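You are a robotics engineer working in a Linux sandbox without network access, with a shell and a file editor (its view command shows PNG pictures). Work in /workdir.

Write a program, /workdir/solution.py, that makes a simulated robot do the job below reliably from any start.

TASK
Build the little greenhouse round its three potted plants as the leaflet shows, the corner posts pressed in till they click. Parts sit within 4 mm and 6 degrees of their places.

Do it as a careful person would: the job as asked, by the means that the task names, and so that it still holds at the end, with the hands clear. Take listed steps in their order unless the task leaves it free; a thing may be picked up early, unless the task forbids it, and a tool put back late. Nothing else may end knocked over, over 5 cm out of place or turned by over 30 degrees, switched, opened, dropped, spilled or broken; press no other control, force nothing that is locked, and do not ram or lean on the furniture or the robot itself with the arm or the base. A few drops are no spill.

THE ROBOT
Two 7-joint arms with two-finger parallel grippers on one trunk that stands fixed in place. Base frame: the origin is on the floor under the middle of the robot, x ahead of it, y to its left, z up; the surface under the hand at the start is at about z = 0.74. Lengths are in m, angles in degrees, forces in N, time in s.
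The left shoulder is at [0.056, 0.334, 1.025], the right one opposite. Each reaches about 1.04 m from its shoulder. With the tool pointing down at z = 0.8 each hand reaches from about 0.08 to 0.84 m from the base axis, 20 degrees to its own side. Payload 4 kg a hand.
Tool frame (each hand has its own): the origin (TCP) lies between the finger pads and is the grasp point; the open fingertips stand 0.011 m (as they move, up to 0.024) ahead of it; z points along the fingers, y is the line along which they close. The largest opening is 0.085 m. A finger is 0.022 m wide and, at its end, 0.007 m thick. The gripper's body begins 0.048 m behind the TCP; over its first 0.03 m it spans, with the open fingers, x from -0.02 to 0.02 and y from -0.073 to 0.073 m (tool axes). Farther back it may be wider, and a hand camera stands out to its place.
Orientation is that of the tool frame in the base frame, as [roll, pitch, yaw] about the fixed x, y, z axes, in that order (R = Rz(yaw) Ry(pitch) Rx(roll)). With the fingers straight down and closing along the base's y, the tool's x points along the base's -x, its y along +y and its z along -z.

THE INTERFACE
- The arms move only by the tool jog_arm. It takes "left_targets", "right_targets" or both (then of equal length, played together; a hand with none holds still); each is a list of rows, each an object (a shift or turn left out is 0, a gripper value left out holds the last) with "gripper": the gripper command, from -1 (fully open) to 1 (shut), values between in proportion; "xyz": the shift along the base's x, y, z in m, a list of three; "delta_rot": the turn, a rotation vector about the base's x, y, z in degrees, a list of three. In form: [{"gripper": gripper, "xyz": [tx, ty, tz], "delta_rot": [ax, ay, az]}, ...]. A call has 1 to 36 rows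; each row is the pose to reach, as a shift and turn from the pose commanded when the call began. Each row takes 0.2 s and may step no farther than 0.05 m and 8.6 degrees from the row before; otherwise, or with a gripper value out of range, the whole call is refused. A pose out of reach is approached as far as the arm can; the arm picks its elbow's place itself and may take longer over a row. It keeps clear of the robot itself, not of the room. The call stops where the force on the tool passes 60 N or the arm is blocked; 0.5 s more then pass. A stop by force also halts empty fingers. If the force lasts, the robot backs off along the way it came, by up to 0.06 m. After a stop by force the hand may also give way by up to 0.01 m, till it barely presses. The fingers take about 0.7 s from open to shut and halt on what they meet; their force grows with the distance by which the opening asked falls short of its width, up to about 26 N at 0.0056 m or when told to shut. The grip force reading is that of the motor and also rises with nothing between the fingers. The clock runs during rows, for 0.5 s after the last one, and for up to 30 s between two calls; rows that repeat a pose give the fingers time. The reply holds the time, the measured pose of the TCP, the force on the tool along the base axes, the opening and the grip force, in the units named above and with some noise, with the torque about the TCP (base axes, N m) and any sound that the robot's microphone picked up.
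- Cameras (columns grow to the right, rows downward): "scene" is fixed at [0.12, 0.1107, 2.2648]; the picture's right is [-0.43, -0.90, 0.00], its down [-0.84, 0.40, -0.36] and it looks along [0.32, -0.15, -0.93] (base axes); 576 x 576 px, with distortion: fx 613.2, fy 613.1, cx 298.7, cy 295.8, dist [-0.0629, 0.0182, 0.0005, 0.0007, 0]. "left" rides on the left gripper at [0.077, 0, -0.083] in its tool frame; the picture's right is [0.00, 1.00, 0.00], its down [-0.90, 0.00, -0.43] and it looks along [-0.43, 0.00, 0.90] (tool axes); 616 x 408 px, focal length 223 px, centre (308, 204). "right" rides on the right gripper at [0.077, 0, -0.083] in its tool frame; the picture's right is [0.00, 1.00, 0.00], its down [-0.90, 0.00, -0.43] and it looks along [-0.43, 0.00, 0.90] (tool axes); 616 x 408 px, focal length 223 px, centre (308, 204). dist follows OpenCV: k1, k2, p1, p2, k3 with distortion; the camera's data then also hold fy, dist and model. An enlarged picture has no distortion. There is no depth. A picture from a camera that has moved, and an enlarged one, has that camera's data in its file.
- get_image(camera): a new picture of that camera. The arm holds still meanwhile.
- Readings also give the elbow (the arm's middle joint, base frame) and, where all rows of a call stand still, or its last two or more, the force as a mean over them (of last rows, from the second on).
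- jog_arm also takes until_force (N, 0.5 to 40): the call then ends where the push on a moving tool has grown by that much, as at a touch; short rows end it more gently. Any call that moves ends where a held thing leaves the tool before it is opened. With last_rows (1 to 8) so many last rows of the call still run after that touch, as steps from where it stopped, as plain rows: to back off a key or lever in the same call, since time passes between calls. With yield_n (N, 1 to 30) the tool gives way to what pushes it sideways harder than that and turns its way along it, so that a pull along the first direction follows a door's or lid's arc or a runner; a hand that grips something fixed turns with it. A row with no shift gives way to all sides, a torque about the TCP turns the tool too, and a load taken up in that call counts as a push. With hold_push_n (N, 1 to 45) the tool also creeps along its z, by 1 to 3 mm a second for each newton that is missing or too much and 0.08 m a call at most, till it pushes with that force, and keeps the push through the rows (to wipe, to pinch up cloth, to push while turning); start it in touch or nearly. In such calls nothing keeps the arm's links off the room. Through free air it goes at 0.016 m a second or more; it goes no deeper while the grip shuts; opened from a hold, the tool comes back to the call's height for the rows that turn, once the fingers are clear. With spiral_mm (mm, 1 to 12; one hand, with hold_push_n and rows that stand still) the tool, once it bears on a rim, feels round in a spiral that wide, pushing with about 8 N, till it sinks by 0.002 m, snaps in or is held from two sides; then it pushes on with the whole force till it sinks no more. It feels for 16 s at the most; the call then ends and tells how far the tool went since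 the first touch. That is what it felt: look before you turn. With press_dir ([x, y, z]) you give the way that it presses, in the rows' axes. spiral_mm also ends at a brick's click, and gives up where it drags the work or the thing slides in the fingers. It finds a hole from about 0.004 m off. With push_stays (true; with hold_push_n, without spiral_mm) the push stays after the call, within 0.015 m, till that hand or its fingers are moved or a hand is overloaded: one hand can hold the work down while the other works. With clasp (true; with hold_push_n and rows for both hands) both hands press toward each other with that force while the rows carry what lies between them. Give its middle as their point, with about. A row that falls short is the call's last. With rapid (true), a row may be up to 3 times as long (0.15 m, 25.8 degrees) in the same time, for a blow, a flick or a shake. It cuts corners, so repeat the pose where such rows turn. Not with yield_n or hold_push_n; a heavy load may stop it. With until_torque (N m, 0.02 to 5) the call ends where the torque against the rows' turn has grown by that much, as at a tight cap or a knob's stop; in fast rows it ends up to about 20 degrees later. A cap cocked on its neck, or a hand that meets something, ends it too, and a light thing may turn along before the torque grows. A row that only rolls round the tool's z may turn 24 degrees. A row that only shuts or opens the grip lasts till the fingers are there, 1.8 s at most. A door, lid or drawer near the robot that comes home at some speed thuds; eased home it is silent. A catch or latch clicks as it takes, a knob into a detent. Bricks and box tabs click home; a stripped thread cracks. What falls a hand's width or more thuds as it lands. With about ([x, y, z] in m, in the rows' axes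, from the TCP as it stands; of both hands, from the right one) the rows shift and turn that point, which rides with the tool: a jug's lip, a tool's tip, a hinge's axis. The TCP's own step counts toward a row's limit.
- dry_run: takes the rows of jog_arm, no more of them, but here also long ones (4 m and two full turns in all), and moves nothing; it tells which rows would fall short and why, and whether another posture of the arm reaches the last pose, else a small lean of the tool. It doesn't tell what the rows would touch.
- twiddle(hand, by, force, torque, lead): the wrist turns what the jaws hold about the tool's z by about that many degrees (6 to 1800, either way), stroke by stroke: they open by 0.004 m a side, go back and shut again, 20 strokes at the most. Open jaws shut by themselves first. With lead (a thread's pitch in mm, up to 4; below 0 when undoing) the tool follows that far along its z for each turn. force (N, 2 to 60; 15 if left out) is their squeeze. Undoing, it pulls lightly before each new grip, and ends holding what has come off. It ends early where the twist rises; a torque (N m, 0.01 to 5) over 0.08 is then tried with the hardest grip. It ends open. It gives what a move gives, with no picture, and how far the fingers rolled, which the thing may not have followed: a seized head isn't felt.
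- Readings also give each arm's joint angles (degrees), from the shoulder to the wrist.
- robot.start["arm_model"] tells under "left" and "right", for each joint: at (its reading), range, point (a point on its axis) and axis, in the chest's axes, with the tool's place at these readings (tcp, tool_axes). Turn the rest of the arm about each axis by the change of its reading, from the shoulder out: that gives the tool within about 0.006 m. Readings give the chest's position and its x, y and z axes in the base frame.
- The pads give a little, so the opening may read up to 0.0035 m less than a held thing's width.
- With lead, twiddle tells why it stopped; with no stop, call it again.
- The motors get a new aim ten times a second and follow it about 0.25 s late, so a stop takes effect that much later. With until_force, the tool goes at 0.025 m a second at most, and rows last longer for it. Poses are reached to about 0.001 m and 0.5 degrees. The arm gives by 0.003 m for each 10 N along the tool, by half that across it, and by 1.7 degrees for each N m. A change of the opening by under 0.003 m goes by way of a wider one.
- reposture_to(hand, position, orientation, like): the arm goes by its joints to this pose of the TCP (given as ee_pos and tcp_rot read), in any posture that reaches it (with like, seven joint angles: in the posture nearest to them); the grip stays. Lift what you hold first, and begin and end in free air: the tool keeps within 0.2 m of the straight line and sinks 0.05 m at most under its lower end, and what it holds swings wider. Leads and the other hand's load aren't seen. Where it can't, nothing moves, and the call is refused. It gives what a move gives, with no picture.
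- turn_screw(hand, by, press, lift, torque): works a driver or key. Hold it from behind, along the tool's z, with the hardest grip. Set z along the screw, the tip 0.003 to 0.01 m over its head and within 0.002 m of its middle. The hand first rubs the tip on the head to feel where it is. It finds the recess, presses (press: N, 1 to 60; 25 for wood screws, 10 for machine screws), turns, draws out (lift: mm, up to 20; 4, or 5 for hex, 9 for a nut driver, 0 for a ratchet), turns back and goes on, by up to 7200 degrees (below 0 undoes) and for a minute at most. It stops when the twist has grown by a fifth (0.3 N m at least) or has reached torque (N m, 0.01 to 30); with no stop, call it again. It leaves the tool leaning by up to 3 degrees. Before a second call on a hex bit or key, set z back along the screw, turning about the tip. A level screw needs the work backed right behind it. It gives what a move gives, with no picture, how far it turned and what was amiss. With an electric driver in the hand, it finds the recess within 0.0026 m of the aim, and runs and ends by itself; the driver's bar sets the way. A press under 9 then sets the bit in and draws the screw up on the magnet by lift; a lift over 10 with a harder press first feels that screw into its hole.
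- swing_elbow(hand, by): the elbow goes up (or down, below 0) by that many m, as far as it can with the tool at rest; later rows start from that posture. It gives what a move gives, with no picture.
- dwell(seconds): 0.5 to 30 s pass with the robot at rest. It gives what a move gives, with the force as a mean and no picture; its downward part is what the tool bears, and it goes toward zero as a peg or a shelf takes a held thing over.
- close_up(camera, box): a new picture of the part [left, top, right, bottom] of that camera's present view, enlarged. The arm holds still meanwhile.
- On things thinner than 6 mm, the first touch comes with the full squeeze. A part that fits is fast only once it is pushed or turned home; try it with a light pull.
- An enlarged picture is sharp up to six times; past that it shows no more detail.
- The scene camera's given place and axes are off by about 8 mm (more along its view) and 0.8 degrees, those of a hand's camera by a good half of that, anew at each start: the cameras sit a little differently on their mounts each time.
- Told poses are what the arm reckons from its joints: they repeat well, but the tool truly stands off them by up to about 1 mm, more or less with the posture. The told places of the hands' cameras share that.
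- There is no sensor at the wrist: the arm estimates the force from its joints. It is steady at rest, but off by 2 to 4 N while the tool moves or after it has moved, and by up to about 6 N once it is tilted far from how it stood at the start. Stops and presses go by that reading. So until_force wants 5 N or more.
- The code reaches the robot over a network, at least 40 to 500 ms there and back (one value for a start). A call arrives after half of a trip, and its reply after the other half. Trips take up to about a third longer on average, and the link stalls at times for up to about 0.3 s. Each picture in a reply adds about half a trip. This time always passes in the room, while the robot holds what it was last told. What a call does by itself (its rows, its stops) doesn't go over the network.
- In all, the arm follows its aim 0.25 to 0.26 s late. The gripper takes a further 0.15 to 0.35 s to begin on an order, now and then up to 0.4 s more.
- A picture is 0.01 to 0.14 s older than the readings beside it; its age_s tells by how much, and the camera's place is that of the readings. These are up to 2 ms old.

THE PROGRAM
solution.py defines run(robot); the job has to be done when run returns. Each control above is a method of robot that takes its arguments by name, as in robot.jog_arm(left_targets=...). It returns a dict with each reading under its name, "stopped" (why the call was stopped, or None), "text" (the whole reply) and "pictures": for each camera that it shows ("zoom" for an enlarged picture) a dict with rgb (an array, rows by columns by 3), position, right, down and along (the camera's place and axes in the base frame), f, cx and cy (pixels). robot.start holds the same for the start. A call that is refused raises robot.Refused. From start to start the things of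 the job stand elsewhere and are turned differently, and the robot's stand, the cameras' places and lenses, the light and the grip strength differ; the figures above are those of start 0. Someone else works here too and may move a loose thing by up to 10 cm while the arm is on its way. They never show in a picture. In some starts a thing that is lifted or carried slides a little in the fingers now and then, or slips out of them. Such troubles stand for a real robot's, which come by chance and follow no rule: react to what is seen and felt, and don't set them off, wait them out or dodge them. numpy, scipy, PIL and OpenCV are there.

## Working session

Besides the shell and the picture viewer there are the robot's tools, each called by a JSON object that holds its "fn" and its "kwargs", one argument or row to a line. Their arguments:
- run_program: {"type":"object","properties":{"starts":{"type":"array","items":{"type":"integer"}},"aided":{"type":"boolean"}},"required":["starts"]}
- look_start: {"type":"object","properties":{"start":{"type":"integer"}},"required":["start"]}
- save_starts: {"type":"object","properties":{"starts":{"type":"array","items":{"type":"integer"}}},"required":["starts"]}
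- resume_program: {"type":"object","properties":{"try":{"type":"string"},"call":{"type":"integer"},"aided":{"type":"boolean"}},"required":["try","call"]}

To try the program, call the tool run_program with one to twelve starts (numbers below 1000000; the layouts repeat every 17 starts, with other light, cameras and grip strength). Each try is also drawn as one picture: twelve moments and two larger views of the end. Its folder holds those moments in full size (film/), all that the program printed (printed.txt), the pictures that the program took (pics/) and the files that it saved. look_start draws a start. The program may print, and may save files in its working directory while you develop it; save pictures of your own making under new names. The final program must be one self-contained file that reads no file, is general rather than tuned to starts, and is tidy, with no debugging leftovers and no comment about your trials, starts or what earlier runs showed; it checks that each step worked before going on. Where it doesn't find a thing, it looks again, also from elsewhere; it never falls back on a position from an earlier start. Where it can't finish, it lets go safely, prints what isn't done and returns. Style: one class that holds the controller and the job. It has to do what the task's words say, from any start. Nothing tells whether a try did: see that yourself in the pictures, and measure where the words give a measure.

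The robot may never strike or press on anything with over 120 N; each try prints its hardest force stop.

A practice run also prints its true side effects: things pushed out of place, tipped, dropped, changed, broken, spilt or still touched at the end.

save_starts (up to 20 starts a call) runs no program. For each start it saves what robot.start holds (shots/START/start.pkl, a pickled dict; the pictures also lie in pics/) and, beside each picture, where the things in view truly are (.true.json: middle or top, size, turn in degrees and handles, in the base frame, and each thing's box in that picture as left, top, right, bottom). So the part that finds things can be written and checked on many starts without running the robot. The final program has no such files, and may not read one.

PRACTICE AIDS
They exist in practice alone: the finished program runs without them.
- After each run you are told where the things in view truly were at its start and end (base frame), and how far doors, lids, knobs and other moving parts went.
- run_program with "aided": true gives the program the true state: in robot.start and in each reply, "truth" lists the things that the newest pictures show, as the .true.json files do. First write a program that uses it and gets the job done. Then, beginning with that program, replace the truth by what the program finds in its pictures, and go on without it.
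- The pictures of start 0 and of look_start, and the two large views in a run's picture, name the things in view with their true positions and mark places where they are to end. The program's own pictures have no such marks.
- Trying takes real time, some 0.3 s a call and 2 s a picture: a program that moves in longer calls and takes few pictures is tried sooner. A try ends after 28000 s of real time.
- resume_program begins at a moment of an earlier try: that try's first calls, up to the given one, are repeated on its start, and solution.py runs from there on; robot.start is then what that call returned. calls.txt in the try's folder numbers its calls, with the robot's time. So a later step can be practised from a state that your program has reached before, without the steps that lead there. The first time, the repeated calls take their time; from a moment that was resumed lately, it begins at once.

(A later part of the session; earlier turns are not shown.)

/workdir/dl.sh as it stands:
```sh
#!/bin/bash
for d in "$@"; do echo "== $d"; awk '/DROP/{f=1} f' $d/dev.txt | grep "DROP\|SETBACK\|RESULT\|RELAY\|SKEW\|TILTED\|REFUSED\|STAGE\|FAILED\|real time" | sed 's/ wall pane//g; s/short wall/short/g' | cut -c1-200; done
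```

```bash
cd /workdir; ./dl.sh runs/037_start402 runs/037_start404; sed -n 1,216p src/a_geometry.py | grep -n "" | sed -n 60,216p
```

```text
== runs/037_start402
DROP at row 10 of 30
#248 t=414 SETBACK it slipped out of the fingers
TILTED [('short', [0.537, 0.257, 0.798], 90)] FOUND [('short pane', [0.537, 0.258, 0.797], 89)]
    rest [ 0.2 -0.1  5.7] F [-1.6, 1.2, -1.9]  FAILED
    rest [-0.2  0.4  5.6] F [1.1, -1.7, 0.5]  FAILED
    rest [ 0.  -0.6  5.6] F [-1.0, 0.5, -0.1]  FAILED
#346 t=595 SETBACK it did not go into its seat
TILTED [('short', [0.538, 0.257, 0.798], 90)] FOUND [('short pane', [0.538, 0.258, 0.797], 90)]
#404 t=698 right: left cost 16.1 lean 90 yaw -90>0 from [537.7 211.4 797.9]  RELAY at [43.   0.  26.2] tool 12
RESULT right True 2
DROP at row 18 of 23
#463 t=815 SETBACK it slipped out of the fingers
TILTED [('short', [0.574, -0.015, 0.809], 180), ('short', [0.485, 0.206, 0.786], 90)] FOUND [('short pane', [0.486, 0.207, 0.785], 90)]
#517 t=905 left: right cost 13.2 lean 30 yaw 161>0 SKEW 33 from [527.5 226.5 784.6] 
#533 t=942 SETBACK it did not come up cleanly in the fingers
TILTED [('short', [0.574, -0.015, 0.809], 180), ('short', [0.484, 0.208, 0.785], 90)] FOUND [('short pane', [0.485, 0.209, 0.784], 90)]
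#587 t=1030 left: right cost 14.9 lean 42 yaw 170>0 SKEW 20 from [528.3 224.9 785.1] 
RESULT left True 2
DROP at row 22 of 38
#634 t=1121 SETBACK it slipped out of the fingers
TILTED [('long wall ', [0.585, 0.208, 0.786], 12), ('short', [0.574, -0.015, 0.809], 180)] FOUND []
RESULT far True 1
#707 t=1237 SETBACK no hand can take it to its place
TILTED [('long wall ', [0.585, 0.208, 0.786], 12), ('short', [0.574, -0.015, 0.809], 180)] FOUND [('long pane', [0.585, 0.206, 0.785], 9)]
#749 t=1292 SETBACK no hand can take it to its place
TILTED [('long wall ', [0.585, 0.208, 0.786], 12), ('short', [0.574, -0.015, 0.809], 180)] FOUND [('long pane', [0.585, 0.207, 0.784], 10)]
#790 t=1360 near: left cost 19.1 lean 0 yaw 2>90 from [584.4 215.7 738.7]  RELAY at [88.5  0.  86.5] tool 10
#801 t=1405 SETBACK the left arm was stopped on its way
TILTED [('long wall ', [0.585, 0.208, 0.786], 13), ('short', [0.574, -0.015, 0.809], 180)] FOUND [('long pane', [0.585, 0.208, 0.784], 12)]
#846 t=1458 near: left cost 19.3 lean 15 yaw 0>90 from [584.5 217.8 739. ]  RELAY at [88.5  0.  86.5] tool 19
#856 t=1502 SETBACK it did not come up cleanly in the fingers
RESULT near False 4
TILTED [('long wall ', [0.588, 0.208, 0.786], 12), ('short', [0.574, -0.015, 0.809], 180)] FOUND []
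real time 2669
== runs/037_start404
DROP at row 6 of 27
#230 t=427 SETBACK it slipped out of the fingers
TILTED [] FOUND []
RESULT right True 1
DROP at row 11 of 23
#316 t=592 SETBACK it slipped out of the fingers
TILTED [] FOUND []
    rest [-0.8 -0.1 99.7] F [-1.2, 0.4, 3.1]  FAILED
    rest [-1.1 -0.3 99. ] F [-1.7, 0.4, 1.8]  FAILED
    rest [-2.2 -1.1 93.1] F [-2.8, -0.2, 2.4]  FAILED
#411 t=742 SETBACK it did not go into its seat
TILTED [] FOUND []
RESULT left True 2
DROP at row 8 of 38
#502 t=909 SETBACK it slipped out of the fingers
TILTED [('long wall ', [0.65, 0.286, 0.771], 90)] FOUND [('long pane', [0.65, 0.286, 0.771], 90)]
RESULT far True 1
#587 t=1069 near: right cost 12.0 lean 15 yaw 87>90 SKEW 45 from [696.2 277.9 771.1] 
DROP at row 13 of 19
#601 t=1110 SETBACK it slipped out of the fingers
TILTED [('long wall ', [0.427, 0.184, 0.764], 87), ('ridge cap', [0.395, 0.102, 0.751], 49)] FOUND [('cap', [0.39, 0.1, 0.746], 49), ('long pane', [0.427, 0.184, 0.764], 93)]
#656 t=1222 near: right cost 15.4 lean 0 yaw 89>90 SKEW 45 from [473.2 182.8 761.6] 
RESULT near True 1
real time 1800
60:    """The pose after a small shift and turn along its own axes."""
61:    return matrix @ pose(step[:3], spin(step[3:]))
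62:
63:
64:def offset(first, second):
65:    """The step with which nudge leads from the first pose to the second."""
66:    between = inverse(first) @ second
67:    return np.r_[between[:3, 3], rotvec(between[:3, :3])]
68:
69:
70:def unit(vectors):
71:    return vectors / np.maximum(np.linalg.norm(vectors, axis=-1, keepdims=True), 1e-12)
72:
73:
74:def heading(matrix):
75:    return np.degrees(np.arctan2(matrix[1, 0], matrix[0, 0]))
76:
77:
78:def tilt(matrix):
79:    return np.degrees(np.arccos(np.clip(matrix[2, 2], -1, 1)))
80:
81:
82:def spread(along, across, height, roll, pitch, yaw):
83:    """Standard deviations of a pose along its own axes, given in mm and degrees."""
84:    return np.r_[np.array([along, across, height]) * MM, np.array([roll, pitch, yaw]) * DEG]
85:
86:
87:def own_axes(matrix, sigma):
88:    """Standard deviations along the outer axes, as those along the pose's own axes."""
89:    return np.sqrt(sigma.reshape(2, 3) ** 2 @ matrix[:3, :3] ** 2).ravel()
90:
91:
92:def close(first, second, metres, degrees):
93:    step = offset(first, second)
94:    return np.linalg.norm(step[:3]) < metres and np.linalg.norm(step[3:]) < degrees * DEG
95:
96:
97:# ---------------------------------------------------------------- shapes made of convex solids (mm)
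98:
99:def block(xs, ys, zs):
100:    return list(product(xs, ys, zs))
101:
102:
103:def circle(radius, z, x=0.0, y=0.0, count=24):
104:    angles = np.arange(count) * 2 * np.pi / count
105:    return [(x + radius * np.cos(a), y + radius * np.sin(a), z) for a in angles]
106:
107:
108:def lathe(profile, x=0.0, y=0.0, count=24):
109:    return [point for radius, z in profile for point in circle(radius, z, x, y, count)]
110:
111:
112:def square(half, z, x=0.0, y=0.0):
113:    return [(x + half * i, y + half * j, z) for i, j in ((-1, -1), (1, -1), (1, 1), (-1, 1))]
114:
115:
116:def mirrored(points, flips=((1, 1), (-1, 1), (1, -1), (-1, -1))):
117:    return [np.array(points, float) * (i, j, 1) for i, j in flips]
118:
119:
120:def bulk(solids):
121:    """The bounding planes of convex solids, stacked, with the index of each solid's first."""
122:    planes = [np.unique(ConvexHull(np.array(s) * MM).equations.round(7), axis=0) for s in solids]
123:    return Record(planes=np.vstack(planes), first=np.cumsum([0] + [len(p) for p in planes[:-1]]))
124:
125:
126:def distance(body, points):
127:    """How far points lie outside the solids (below 0: inside)."""
128:    heights = points @ body.planes[:, :3].T + body.planes[:, 3]
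129:    return np.maximum.reduceat(heights, body.first, axis=1).min(axis=1)
130:
131:
132:def clearance(model, points):
133:    """The least distance of points from a model's solids; 0.01 m at the most."""
134:    near = ((points > model.corners.min(axis=0) - 0.01) & (points < model.corners.max(axis=0) + 0.01)).all(axis=1)
135:    return distance(model.body, points[near]).min() if near.any() else 0.01
136:
137:
138:def room_between(first, second, between):
139:    """The clearance of two models, given the second's pose in the first's frame."""
140:    return min(clearance(first, carry(between, second.skin)), clearance(second, carry(inverse(between), first.skin)))
141:
142:
143:def hides(body, points, eye):
144:    """Which points the solids hide from the eye."""
145:    start = points @ body.planes[:, :3].T + body.planes[:, 3]
146:    rate = (eye - points) @ body.planes[:, :3].T
147:    rate[np.abs(rate) < 1e-12] = 1e-12
148:    crossing = -start / rate
149:    enter = np.maximum.reduceat(np.where(rate < 0, crossing, 0), body.first, axis=1)
150:    leave = np.minimum.reduceat(np.where(rate > 0, crossing, 1), body.first, axis=1)
151:    return (np.maximum(enter, 0) < np.minimum(leave, 1)).any(axis=1)
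152:
153:
154:def make_shape(colour, solids, holes=(), cover=(), glass=(), lowest=-np.inf):
155:    """A part's model: its solids, and points along their edges with the two faces that meet there.
156:
157:    holes are outlines (anticlockwise, facing up); cover is solids that only hide things; glass is
158:    points that are only in the way; edges under the height lowest are left out.
159:    """
160:    edges = []
161:    for corners in solids:
162:        hull = ConvexHull(np.array(corners) * MM)
163:        for i, neighbours in enumerate(hull.neighbors):
164:            for j in neighbours[neighbours > i]:
165:                normals = hull.equations[[i, j], :3]
166:                if normals[0] @ normals[1] < 0.9999:
167:                    ends = hull.points[np.intersect1d(hull.simplices[i], hull.simplices[j])]
168:                    edges.append((*ends, *normals, False))
169:    for outline in holes:
170:        outline = np.array(outline) * MM
171:        for a, b in zip(outline, np.roll(outline, -1, axis=0)):
172:            edges.append((a, b, UP, unit(np.cross(UP, b - a)), True))
173:    rows = []
174:    for a, b, one, other, is_hole in edges:
175:        count = max(1, int(1.2 * np.sqrt(np.linalg.norm(b - a) / MM)))
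176:        rows += [np.r_[a + (b - a) * (k + 0.5) / count, unit(b - a), one, other, is_hole] for k in range(count)]
177:    rows = np.array([row for row in rows if row[2] > lowest * MM])
178:    body = bulk(solids)
179:    # Where solids join flush, or one lies inside another, there is no edge to see.
180:    side = np.cross(rows[:, 3:6], rows[:, 6:9])
181:    angles = (np.arange(24) + 0.37) * np.pi / 12
182:    filled = sum(distance(body, rows[:, :3] + 0.2 * MM * (np.cos(a) * rows[:, 6:9] + np.sin(a) * side)) < 0
183:                 for a in angles)
184:    rounded = np.sum(rows[:, 6:9] * rows[:, 9:12], axis=1) > 0.85
185:    keep = (rows[:, 12] > 0) | np.where(rounded, filled <= 12, (filled != 12) & (filled < 22))
186:    rows, rounded, corners = rows[keep], rounded[keep], np.vstack([*solids, *cover]) * MM
187:    return Record(points=rows[:, :3], tangents=rows[:, 3:6], one=rows[:, 6:9], other=rows[:, 9:12],
188:                  hole=rows[:, 12] > 0, rounded=rounded, colour=np.full(len(rows), colour), solid=body,
189:                  solids=[np.array(solid) * MM for solid in solids], body=bulk([*solids, *cover]), corners=corners,
190:                  skin=np.vstack([rows[:, :3], corners, np.reshape(glass, (-1, 3)) * MM]))
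191:
192:
193:def merge(members):
194:    """One rigid model from (shape, pose) pairs."""
195:    def gather(key, move=lambda place, values: values):
196:        return np.concatenate([move(place, getattr(shape, key)) for shape, place in members])
197:
198:    def rotate(place, vectors):
199:        return vectors @ place[:3, :3].T
200:
201:    counts = np.cumsum([0] + [len(shape.body.planes) for shape, _ in members])
202:    body = Record(planes=np.vstack([shape.body.planes @ inverse(place) for shape, place in members]),
203:                  first=np.concatenate([shape.body.first + n for (shape, _), n in zip(members, counts)]))
204:    return Record(points=gather("points", carry), tangents=gather("tangents", rotate), one=gather("one", rotate),
205:                  other=gather("other", rotate), hole=gather("hole"), rounded=gather("rounded"),
206:                  colour=gather("colour"), solid=members[0][0].solid, solids=members[0][0].solids, body=body,
207:                  corners=gather("corners", carry), skin=gather("skin", carry))
208:
209:
210:def pane_border(half_length, low, high, faces, border=6.7):
211:    """The four bars of a pane, as (x, across the pane, through it) triples."""
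212:    inner = half_length - border
213:    return [block((-half_length, -inner), (low, high), faces), block((inner, half_length), (low, high), faces),
214:            block((-inner, inner), (low, low + border), faces), block((-inner, inner), (high - border, high), faces)]
215:
216:
```

```bash
cd /workdir; cat src/b_shapes.py
```

```text
def make_shapes():
    """The models. x runs along a part and z up; the origin is in the middle of the face that it sits on."""
    here, ends, sides = pose(), ((1, 1), (-1, 1)), ((1, 1), (1, -1))
    slab = [block((-120, 120), (-75, 75), (-22, 0))]
    sockets = [square(6.3, 0, x, y) for x in (-100, 100) for y in (-55, 55)]
    rings = [circle(radius, 10, x)[::way] for x in (-60, 0, 60) for radius, way in ((20.1, 1), (23.9, -1))]
    rib = block((2.1, 9), (2.1, 9), (0, 85)) + block((3.4, 8), (3.4, 8), (95,))
    gable = [(x, y, z) for x in (103, 109) for y, z in ((-60, 0), (60, 0), (-60, 15.5), (60, 15.5), (0, 43))]
    ledge = [(x, y, z) for x in (91, 103) for y, z in ((-60, 0), (60, 0), (-60, 10.2), (60, 10.2), (0, 37))]
    skylight = block(range(-90, 91, 10), range(-15, 16, 10), [1.5])
    shapes = {
        "base": merge([(make_shape("slate", slab, sockets), here),
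                       (make_shape("any", [block((-1, 1), (-1, 1), (-9, -8))], rings,
                                   [lathe([(20, 0), (20, 3)], x, count=8) for x in (-60, 0, 60)]), here)]),
        "pot": make_shape("clay", [lathe([(17.5, 0.4), (21.3, 32.7)], count=36), lathe([(23, 32.7), (23, 42.5)], count=36)],
                          [circle(20.3, 42.5, count=36)], [lathe([(17, 46), (19, 54), (8, 67)], count=12)]),
        "post": make_shape("white", mirrored(rib) + [block((-4, 4), (-4, 4), (0, 95)),
                                                     square(6, 0) + square(6, -11.5) + square(4, -14),
                                                     lathe([(3.1, 95), (3.1, 98), (1.5, 102.3)], count=12)]),
        "frame": make_shape("white", mirrored(gable, ends) + mirrored(ledge, ends)
                            + mirrored(block((-109, 109), (46, 64), (0, 8)), sides)
                            + mirrored(block((-109, 109), (60, 64), (8, 18)), sides)
                            + [block((-103, 103), (-7, 7), (27.5, 44))],
                            [circle(3.5, 44, x, count=12) for x in (-60, 60)]),
        "roof pane": merge([(make_shape("green", pane_border(101.5, -27, 27, (0, 3)), glass=skylight), here),
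                            (make_shape("any", [lathe([(7, 3), (7, 16.7), (5.8, 17.9)], count=16)]), here)]),
        "cap": make_shape("green", [block((-100, 100), (-11.9, 11.9), (0, 2.8)), block((-84.5, 84.5), (-4, 4), (2.8, 16.6))]
                          + [lathe([(3, 0), (3, -8.5), (1.3, -12)], x, count=12) for x in (-60, 60)])}
    for kind, half in (("long pane", 94.5), ("short pane", 49.5)):
        bars = [np.array(bar)[:, [0, 2, 1]] for bar in pane_border(half, 0, 93, (-1.5, 1.5))]
        shapes[kind] = make_shape("green", bars, glass=block(np.arange(-half, half, 9), [0], range(0, 90, 9)), lowest=25)
    return shapes


# How each kind is found and handled (mm and degrees). In the order in which they are sought.
#   rests: how it may lie: its turn, the height of what it lies on, and the yaws to try
#   alike: turns about its middle after which it looks much the same from afar
#   turns: how many turns about its z leave it the same
#   grip:  the height at which it is gripped, its width there, the opening to take it and to leave it
#   tips:  how low the fingertips may go on it, the best first
#   yaws:  where the hand's camera may stand, seen from its x
#   play:  by how much it may have shifted and swung between the fingers, apart from sliding down
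#   entry: the height over its seat from which it may touch
LEVEL = pose()
KINDS = {
    "base": Record(rests=[(LEVEL, 0, range(-180, 0, 5))], turns=2),
    "frame": Record(rests=[(LEVEL, 7, range(0, 180, 4))], alike=[],
                    turns=2, grip=(36, 14, 34, 30), tips=(14, 26), yaws=(0,), play=(1.5, 2), entry=8),
    "post": Record(rests=[*((LEVEL, 11, [yaw]) for yaw in (0, 30, 60)), (turn("y", 90), 4, range(0, 360, 10))],
                   alike=[("z", 45), ("x", 180), ("y", 180)],
                   turns=4, grip=(72, 18, 36, 32), tips=(56, 65), yaws=(0,), play=(1.5, 2), entry=14),
    "pot": Record(rests=[(LEVEL, 4, [0]), (turn("y", 80.3), 4, range(0, 360, 20))], alike=[],
                  turns=12, grip=(37.7, 46, 66, 60), tips=(14, 24), yaws=(0,), play=(1.5, 2), entry=10),
    "roof pane": Record(rests=[(LEVEL, 4, range(0, 180, 3)), (LEVEL, 14, range(0, 180, 3))], alike=[("x", 180)],
                        turns=2, grip=(14, 14, 32, 28), tips=(5,), yaws=(90, 60, 120), play=(1.5, 2), entry=10),
    "cap": Record(rests=[(LEVEL, 5, range(0, 180, 3)), (turn("x", 49), 4, range(0, 360, 3))],
                  alike=[("x", roll) for roll in range(15, 360, 15)],
                  turns=2, grip=(13, 8, 17, 17), tips=(5, 8), yaws=(0,), play=(3, 3.5), entry=12),
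    "long pane": Record(rests=[(LEVEL, 9, range(0, 180, 3))], alike=[],
                        turns=2, grip=(83, 3, 20, 13), tips=(52, 60, 68), yaws=(0,), play=(0.7, 3.5), entry=103),
    "short pane": Record(rests=[(LEVEL, 9, range(0, 180, 5))], alike=[("y", 90)],
                         turns=2, grip=(83, 3, 20, 13), tips=(52, 60, 68), yaws=(0,), play=(0.7, 3.5), entry=103)}
# The edges by which a toppled part can be picked up, apart from their twins: the middle (mm), the turn
# that brings z to point out of the edge, half its length, how far the fingers may go in, its thickness.
EDGES = {"long pane": [((0, 0, 93), LEVEL, 94.5, 13, 3), ((94.5, 0, 46.5), turn("y", 90), 46.5, 13, 3)],
         "short pane": [((0, 0, 93), LEVEL, 49.5, 13, 3), ((49.5, 0, 46.5), turn("y", 90), 46.5, 13, 3)],
         "roof pane": [((0, 27 * side, 1.5), turn("x", -90 * side), 101.5, 13, 3) for side in (1, -1)],
         "cap": [((0, 11.9 * side, 1.4), turn("x", -90 * side), 100, 6.4, 2.8) for side in (1, -1)],
         "frame": [((0, 55 * side, 0), turn("x", 180), 80, 12, 18) for side in (1, -1)],
         "post": [((9 * side, 0, 30), turn("y", 90 * side), 22, 14, 18) for side in (1, -1)]}
WALL_PANES = ("long pane", "short pane")
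EDGE_ON = (*WALL_PANES, "cap")    # the hand that holds these sees too little of them
LEANS = (-80, -45, -30, -15, 0, 12, 22, 30, 37, 45, 55, 70, 90)
SKEWS = (-57, -45, -33, -20, 0, 20, 33, 45, 57)
PLANTS = {"ruby houseleek": (0.51, 0.305, 0.185), "white ghost plant": (0.335, 0.34, 0.325),
          "golden sedum": (0.475, 0.41, 0.115)}    # their shares of red, green and blue; from left to right


def leaflet():
    """The seats in the order of the leaflet: what goes there, on which part, and where on it."""
    def seat(name, kind, on, x=0, y=0, z=0, turned=LEVEL, plant=None):
        return Record(name=name, kind=kind, on=on, place=shift(x * MM, y * MM, z * MM) @ turned, plant=plant, part=None)

    rows, ends = (("far", 1), ("near", -1)), (("right", 1), ("left", -1))
    return ([seat(f"potted {plant}", "pot", "base", x, plant=plant) for plant, x in zip(PLANTS, (-60, 0, 60))]
            + [seat(f"{row} {end} post", "post", "base", 100 * i, 55 * j) for row, j in rows for end, i in ends]
            + [seat(f"{end} wall pane", "short pane", "base", x=100 * i, turned=turn("z", 90)) for end, i in ends]
            + [seat(f"{row} wall pane", "long pane", "base", y=55 * j) for row, j in rows]
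            + [seat("roof frame", "frame", "base", z=95)]
            + [seat(f"{row} roof pane", "roof pane", "frame", 0, 32.9 * j, 22.3, turn("x", -24 * j)) for row, j in rows]
            + [seat("ridge cap", "cap", "frame", z=44)])


def twins(kind):
    """The turns that leave a part the same."""
    count = KINDS[kind].turns
    flips = [LEVEL, shift(z=93 * MM) @ turn("x", 180)] if kind in WALL_PANES else [LEVEL]
    return [flip @ turn("z", 360 * k / count) for flip in flips for k in range(count)]


def pinch(height, width, tips, yaw, lean):
    """The tool's pose on a part that it grips at this height, with the fingertips down to tips (mm)."""
    slant = min(abs(lean), 55) * DEG
    beyond = (height - tips - 8 * np.sin(slant)) / np.cos(slant)
    return upright_tool((0, 0, height * MM), yaw, lean) @ shift(z=beyond * MM - finger_reach(width * MM))


@lru_cache(maxsize=None)
def ways(kind, toppled):
    """The usual ways to grip a kind, the best first.

    In the part's frame, grasp is the tool's pose and pivot the point between the pads. The fingers come
    opened to gap, shut to width and open to leave. What has toppled may lie close to other things, so a
    narrow opening is tried too.
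    """
    spec, options = KINDS[kind], []
    height, width, wide, leave = spec.grip
    for (rank, tips), yaw, lean, gap in product(enumerate(spec.tips), spec.yaws, LEANS, (wide, width + 7)[:1 + toppled]):
        options.append(Record(cost=2 * rank + (yaw != spec.yaws[0]) + min(((lean - 15) / 20) ** 2, 5) + 4 * (gap < wide),
                              grasp=pinch(height, width, tips, yaw, lean), swing=LEVEL, pivot=UP * height * MM,
                              gap=gap * MM, width=width * MM, leave=leave * MM))
    return sorted(options, key=lambda way: way.cost)


@lru_cache(maxsize=None)
def scoops(kind):
    """The ways to pick up a toppled part by an edge. The fingers may come askew: it swings into line as they shut."""
    options = []
    for (middle, turned, half, depth, width), skew, lean in product(EDGES.get(kind, []), SKEWS, (-30, -15, 0, 15, 30, 42)):
        span = depth * np.tan(skew * DEG)
        for along in np.linspace(6 - half, half - 6, 1 + 2 * round(half / 22)):
            spot = pose(np.array(middle) * MM) @ turned @ shift(x=along * MM)
            options.append(Record(cost=6 + (skew / 25) ** 2 + (lean / 1.6 / depth) ** 2,
                                  grasp=spot @ pinch(-depth / 2, width, -depth, 0, lean),
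                                  swing=spot @ turn("x", skew) @ shift(y=-span / 2 * MM) @ inverse(spot),
                                  pivot=carry(spot, -UP * depth / 2 * MM),
                                  gap=(abs(span) + width + 10) * MM, width=width * MM, leave=(width + 10) * MM))
    return sorted(options, key=lambda way: way.cost)


def finger_reach(gap):
    """How far the fingertips stand ahead of the TCP at this opening."""
    return 0.0238 - 0.0128 * (max(gap - 0.01, 0) / 0.075) ** 2.2


def gripper_solids(gap):
    """Fingers, links, palm, wrist and camera in the tool frame (mm)."""
    half, tip = gap / 2 / MM, finger_reach(gap) / MM
    pad = block((-11.2, 11.2), (half, half + 7.5), (tip - 38, tip - 3)) + block((-8, 8), (half, half + 7.5), (tip,))
    back = block((-9, 9), (half + 7, half + 14), (tip - 48, tip - 8))
    link = block((-14, 14), (half + 5, half + 22), (tip - 42,)) + block((-19, 19), (5, 58 + half * 0.35), (-64, -80))
    sides = ((1, 1), (1, -1))
    return mirrored(pad, sides) + mirrored(back, sides) + mirrored(link, sides) + [
        block((-21, 21), (-40, 40), (-80, -50)), lathe([(40, -84), (46, -150), (46, -260)], count=8),
        block((52, 104), (-24, 24), (-125, -72))]


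@lru_cache(maxsize=None)
def gripper_model(gap):
    """The gripper's solids, and points all over them."""
    solids, points = gripper_solids(gap), []
    for corners in solids:
        corners = np.array(corners) * MM
        pairs = ConvexHull(corners).simplices[:, [[0, 1], [1, 2], [0, 2]]].reshape(-1, 2)
        for a, b in corners[np.unique(np.sort(pairs, axis=1), axis=0)]:
            points.append(np.linspace(a, b, 2 + int(np.linalg.norm(b - a) / 0.016)))
    return Record(body=bulk(solids), corners=np.vstack(solids) * MM, skin=np.unique(np.vstack(points).round(4), axis=0))
```

```bash
cd /workdir; awk '/#316 t=592 SETBACK/{f=1} f{print} /RESULT left True 2/{exit}' runs/037_start404/dev.txt | cut -c1-220 | head -60; echo; awk '/#248 t=414 SETBACK/{f=1} f{print} /RESULT right True 2/{exit}' runs/037_start402/dev.txt | grep -v "site q\|aim" | cut -c1-220 | head -30
```

```text
#316 t=592 SETBACK it slipped out of the fingers
#358 t=657 survey frame[ 635 -256  749] roof pane[465 330 757] roof pane[ 441 -237  748] cap[402 107 752] long pane[629 330 749] long pane[580 331 749] short pane[575 220 749]
TILTED [] FOUND []
#358 t=657 left wall pane: left cost 5.8 lean 12 yaw -69>-0 from [575.1 220.1 749.4] 
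  reach_for #361 n1 q 1.00 step [ 0.1 -0.7  0.3 -0.3  0.2 -0. ] err [-0.2 -0.4  1. ] yaw -0.6 tilt 6.8/7 track [0. 0. 0. 0. 0. 0.]
  reach_for #365 n1 q 0.75 step [ 0.  -0.3 -0.4 -0.3 -0.  -0.1] err [-0.2 -0.5  0.7] yaw -0.7 tilt 7.2/7 track [0. 0. 0. 0. 0. 0.]
  reach_for #365 n2 q 0.95 step [ 0.2 -0.2 -0.4 -0.1 -0.1  0. ] err [-0.4 -0.6  0.3] yaw -0.7 tilt 7.3/7 track [0. 0. 0. 0. 0. 0.]
  #370 t=691.2 reposture_to []
    site q 0.93 [-0.4 -0.1  0.1 -0.   0.  -0. ]
    site q 0.95 [-0.  -0.7 -0.3 -0.1 -0.1  0.2]
  aim #374 n2 q 0.64 step [ -1.2   0.1 -22.1  -0.    0.7  -0.2] err [-5.9 -0.6 -0.6] yaw -0.1 tilt 0.8/0 track [0. 0. 0. 0. 0. 0.] qs [10, 10, 11, 25, 26, 27, 11]
    site q 0.92 [-0.8 -0.1  0.2 -0.   0.1  0.1]
    site q 0.94 [-0.2 -0.8 -0.3 -0.1 -0.1  0.2]
  aim #379 n2 q 0.57 step [-0.2  0.1  0.3 -0.  -0.  -0.1] err [-6.1  0.3  0.5] yaw -0.1 tilt 0.1/0 track [0. 0. 0. 0. 0. 0.] qs [25, 25, 18, 14, 7, 5, 24]
  #383 t=709.2 jog_arm ["stopped in row 8 (left hand): the force on the tool changed by as much as was asked; the commanded pose now lies on the row's line, as far along as the tool got"]
  #384 t=711.1 jog_arm ["stopped in row 5 (left hand): the force on the tool changed by as much as was asked; the commanded pose now lies on the row's line, as far along as the tool got"]
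    rest [-0.8 -0.1 99.7] F [-1.2, 0.4, 3.1]  FAILED
    site q 0.92 [-0.4 -0.1  0.2 -0.1 -0.   0. ]
    site q 0.91 [-0.2 -0.8 -0.3 -0.1 -0.1  0.2]
  aim #387 n2 q 0.64 step [-0.1  0.   0.3  0.  -0.  -0.1] err [-7.1 -0.4  0.3] yaw -0.3 tilt 0.3/1 track [0. 0. 0. 0. 0. 0.] qs [27, 27, 20, 16, 10, 5, 27]
    site q 0.93 [-0.8 -0.2  0.3 -0.   0.  -0. ]
    site q 0.93 [-0.1 -0.8 -0.4 -0.1 -0.1  0.2]
  aim #392 n2 q 0.51 step [-0.  -0.  -0.  -0.   0.  -0.1] err [-6.9 -0.1  0.4] yaw -0.4 tilt 0.2/0 track [0. 0. 0. 0. 0. 0.] qs [26, 27, 26, 15, 11, 5, 26]
  #396 t=723.6 jog_arm ["stopped in row 8 (left hand): the force on the tool changed by as much as was asked; the commanded pose now lies on the row's line, as far along as the tool got"]
  #397 t=725.6 jog_arm ["stopped in row 6 (left hand): the force on the tool changed by as much as was asked; the commanded pose now lies on the row's line, as far along as the tool got"]
    rest [-1.1 -0.3 99. ] F [-1.7, 0.4, 1.8]  FAILED
    site q 0.92 [-0.5  0.1 -0.  -0.   0.1  0. ]
    site q 0.91 [-0.  -0.8 -0.3 -0.1 -0.1  0.2]
  aim #400 n2 q 0.64 step [-0.1 -0.1  0.1 -0.  -0.  -0.1] err [-6.7  0.5 -0.4] yaw -0.4 tilt 0.2/0 track [0. 0. 0. 0. 0. 0.] qs [28, 28, 27, 16, 14, 5, 26]
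    site q 0.92 [-0.7  0.1  0.1 -0.1  0.  -0. ]
    site q 0.92 [ 0.  -0.7 -0.3 -0.1 -0.1  0.2]
  aim #405 n2 q 0.51 step [-0.1 -0.1 -0.  -0.   0.1 -0.1] err [-6.4  0.3 -0.3] yaw 0.0 tilt 0.2/0 track [0. 0. 0. 0. 0. 0.] qs [26, 27, 27, 14, 10, 10, 25]
  #409 t=738.3 jog_arm ["stopped in row 8 (left hand): the force on the tool changed by as much as was asked; the commanded pose now lies on the row's line, as far along as the tool got"]
  #410 t=740.6 jog_arm ["stopped in row 7 (left hand): the force on the tool changed by as much as was asked; the commanded pose now lies on the row's line, as far along as the tool got"]
    rest [-2.2 -1.1 93.1] F [-2.8, -0.2, 2.4]  FAILED
#411 t=742 SETBACK it did not go into its seat
  #413 t=751.2 jog_arm ["stopped in row 19 (left hand): the force on the tool changed by as much as was asked; the commanded pose now lies on the row's line, as far along as the tool got"]
  #414 t=752.8 jog_arm ["stopped in row 4 (left hand): the force on the tool changed by as much as was asked; the commanded pose now lies on the row's line, as far along as the tool got"]
#457 t=818 survey frame[ 636 -256  750] roof pane[465 330 757] roof pane[ 441 -237  748] cap[402 106 752] long pane[629 330 749] long pane[579 330 749] short pane[577 214 749]
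TILTED [] FOUND []
#457 t=818 left wall pane: left cost 4.8 lean 12 yaw -69>-0 from [576.9 213.8 749.2] 
  reach_for #460 n1 q 0.86 step [ 0.1  0.1  0.  -0.1  0.2 -0.1] err [0.3 0.5 0.4] yaw -0.7 tilt 6.9/7 track [0. 0. 0. 0. 0. 0.]
  reach_for #464 n1 q 0.93 step [ 0.1 -0.1 -0.5 -0.1 -0.1 -0.1] err [ 0.2  0.4 -0.1] yaw -0.7 tilt 6.9/7 track [0. 0. 0. 0. 0. 0.]
  reach_for #464 n2 q 0.89 step [ 0.1 -0.1  0.  -0.1 -0.   0. ] err [ 0.2  0.3 -0.1] yaw -0.7 tilt 7.0/7 track [0. 0. 0. 0. 0. 0.]
    site q 0.96 [-0.7 -0.4 -0.1 -0.1  0.1 -0. ]
    site q 0.92 [-0.  -0.3 -0.2 -0.1 -0.1  0.1]
  aim #471 n2 q 0.97 step [ 0.2  0.1  0.1 -0.1  0.   0.1] err [-0.3 -0.  -0.7] yaw -0.1 tilt 0.2/0 track [0. 0. 0. 0. 0. 0.] qs [48, 48, 36, 31, 24, 22, 49]
    site q 0.96 [-0.6 -0.4  0.  -0.   0.1 -0.1]
    site q 0.95 [ 0.1 -0.5 -0.1 -0.1 -0.1  0.1]
  aim #476 n2 q 0.95 step [ 0.1  0.   0.1 -0.  -0.   0. ] err [ 0.2 -0.3 -0.1] yaw -0.1 tilt 0.3/1 track [0. 0. 0. 0. 0. 0.] qs [48, 47, 35, 30, 28, 19, 48]
  #481 t=871.9 jog_arm ["stopped in row 13 (left hand): the force on the tool changed by as much as was asked; the commanded pose now lies on the row's line, as far along as the tool got"]
    rest [-0.2 -0.6 -0.5] F [0.3, 0.7, 1.4]  
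  inspect #486 short pane n2 q [95, 97] a [53, 50] off [-0.1  0.2 -0.3 -0.   0.1  0.3] err [-0.5  0.4  0.1] yaw 0.1 tilt 0.2/0
RESULT left wall pane True 2
#488 t=879 far wall pane: left cost 0.9 lean 12 yaw 90>-90 from [629.4 330.  749.4] 
  #490 t=888.0 reposture_to []
  reach_for #493 n1 q 0.95 step [-0.3  0.5 -0.3  0.2  0.  -0. ] err [-0.8 -0.3  0.6] yaw -0.2 tilt 1.0/1 track [0. 0. 0. 0. 0. 0.]
  reach_for #497 n1 q 0.85 step [ 0.2 -0.2 -0.1 -0.2  0.1 -0. ] err [-0.8  0.   0.5] yaw -0.2 tilt 1.1/1 track [0. 0. 0. 0. 0. 0.]
  reach_for #497 n2 q 0.93 step [ 0.   0.  -0.1  0.  -0.   0. ] err [-0.8  0.   0.4] yaw -0.2 tilt 1.1/1 track [0. 0. 0. 0. 0. 0.]
DROP at row 8 of 38

#248 t=414 SETBACK it slipped out of the fingers
#290 t=466 survey frame[ 626 -262  748] roof pane[465 381 755] roof pane[ 510 -204  756] cap[401 381 762] long pane[630 380 748] long pane[581 380 748] short pane[530 310 748] short pane[537 211 797]
TILTED [('short wall', [0.537, 0.257, 0.798], 90)] FOUND [('short pane', [0.537, 0.258, 0.797], 89)]
  #292 t=494.0 reposture_to []
#301 t=509 survey examine short pane [(90, 79, 25), (10, 69, 30)] err [-1.1  4.6  2.1] yaw -89.7 tilt 10.1/90
#301 t=509 right wall pane: left cost 10.0 lean 0 yaw -90>0 from [544.  261.7 754.4] 
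  reach_for #304 n1 q 0.91 step [-0.3  1.5 -0.7  0.7 -0.1 -0.3] err [-0.   5.   1.6] yaw -90.0 tilt 10.8/90 track [0. 0. 0. 0. 0. 0.]
  reach_for #308 n1 q 0.70 step [-0.  -0.1  0.   0.3 -0.  -0. ] err [-0.4  5.1  1.5] yaw -90.0 tilt 11.1/90 track [0. 0. 0. 0. 0. 0.]
  reach_for #308 n2 q 0.75 step [ 0.   0.2  0.3  0.   0.1 -0. ] err [-0.3  5.   1.8] yaw -90.0 tilt 11.1/90 track [0. 0. 0. 0. 0. 0.]
  #326 t=553.1 jog_arm ["stopped in row 11 (left hand): the force on the tool changed by as much as was asked; the commanded pose now lies on the row's line, as far along as the tool got"]
  #327 t=555.0 jog_arm ["stopped in row 6 (left hand): the force on the tool changed by as much as was asked; the commanded pose now lies on the row's line, as far along as the tool got"]
    rest [ 0.2 -0.1  5.7] F [-1.6, 1.2, -1.9]  FAILED
  #334 t=563.3 jog_arm ["stopped in row 9 (left hand): the force on the tool changed by as much as was asked; the commanded pose now lies on the row's line, as far along as the tool got"]
  #336 t=573.2 jog_arm ["stopped in row 8 (left hand): the force on the tool changed by as much as was asked; the commanded pose now lies on the row's line, as far along as the tool got"]
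    rest [-0.2  0.4  5.6] F [1.1, -1.7, 0.5]  FAILED
  #344 t=589.7 jog_arm ["stopped in row 11 (left hand): the force on the tool changed by as much as was asked; the commanded pose now lies on the row's line, as far along as the tool got"]
  #345 t=591.6 jog_arm ["stopped in row 6 (left hand): the force on the tool changed by as much as was asked; the commanded pose now lies on the row's line, as far along as the tool got"]
    rest [ 0.  -0.6  5.6] F [-1.0, 0.5, -0.1]  FAILED
#346 t=595 SETBACK it did not go into its seat
  #348 t=604.5 jog_arm ["stopped in row 18 (left hand): the force on the tool changed by as much as was asked; the commanded pose now lies on the row's line, as far along as the tool got"]
  #349 t=605.9 jog_arm ["stopped in row 4 (left hand): the force on the tool changed by as much as was asked; the commanded pose now lies on the row's line, as far along as the tool got"]
#392 t=660 survey frame[ 626 -263  748] roof pane[ 510 -204  757] roof pane[465 381 756] cap[402 381 761] long pane[629 380 748] long pane[581 381 748] short pane[538 305 797] short pane[531 311 748]
TILTED [('short wall', [0.538, 0.257, 0.798], 90)] FOUND [('short pane', [0.538, 0.258, 0.797], 90)]
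  #394 t=680.8 reposture_to []
#404 t=698 survey examine short pane [(90, 89, 32), (168, 77, 20)] err [-0.3  0.9 -0.5] yaw -2.1 tilt 89.6/90
#404 t=698 right wall pane: left cost 16.1 lean 90 yaw -90>0 from [537.7 211.4 797.9]  RELAY at [43.   0.  26.2] tool 12
  reach_for #407 n1 q 0.90 step [-0.2  0.3 -0.1 -0.1 -0.1 -0.1] err [ 0.1  0.7 -0.7] yaw -2.4 tilt 90.5/90 track [0. 0. 0. 0. 0. 0.]
  reach_for #411 n1 q 0.90 step [-0.7 -0.5 -0.5 -0.1 -0.3 -0.2] err [-0.1  0.3 -1.7] yaw -3.9 tilt 90.8/90 track [0. 0. 0. 0. 0. 0.]
  reach_for #411 n2 q 0.89 step [ 0.2  0.2 -0.2 -0.   0.  -0.1] err [ 0.1  0.  -1.5] yaw -3.8 tilt 90.7/90 track [0. 0. 0. 0. 0. 0.]
  reach_for #419 n1 q 0.85 step [-1.   0.3 -0.6  1.2 -0.7 -0.7] err [ 0.2  0.9 -0.7] yaw 0.0 tilt 51.5/129 track [0. 0. 0. 0. 0. 0.]
```

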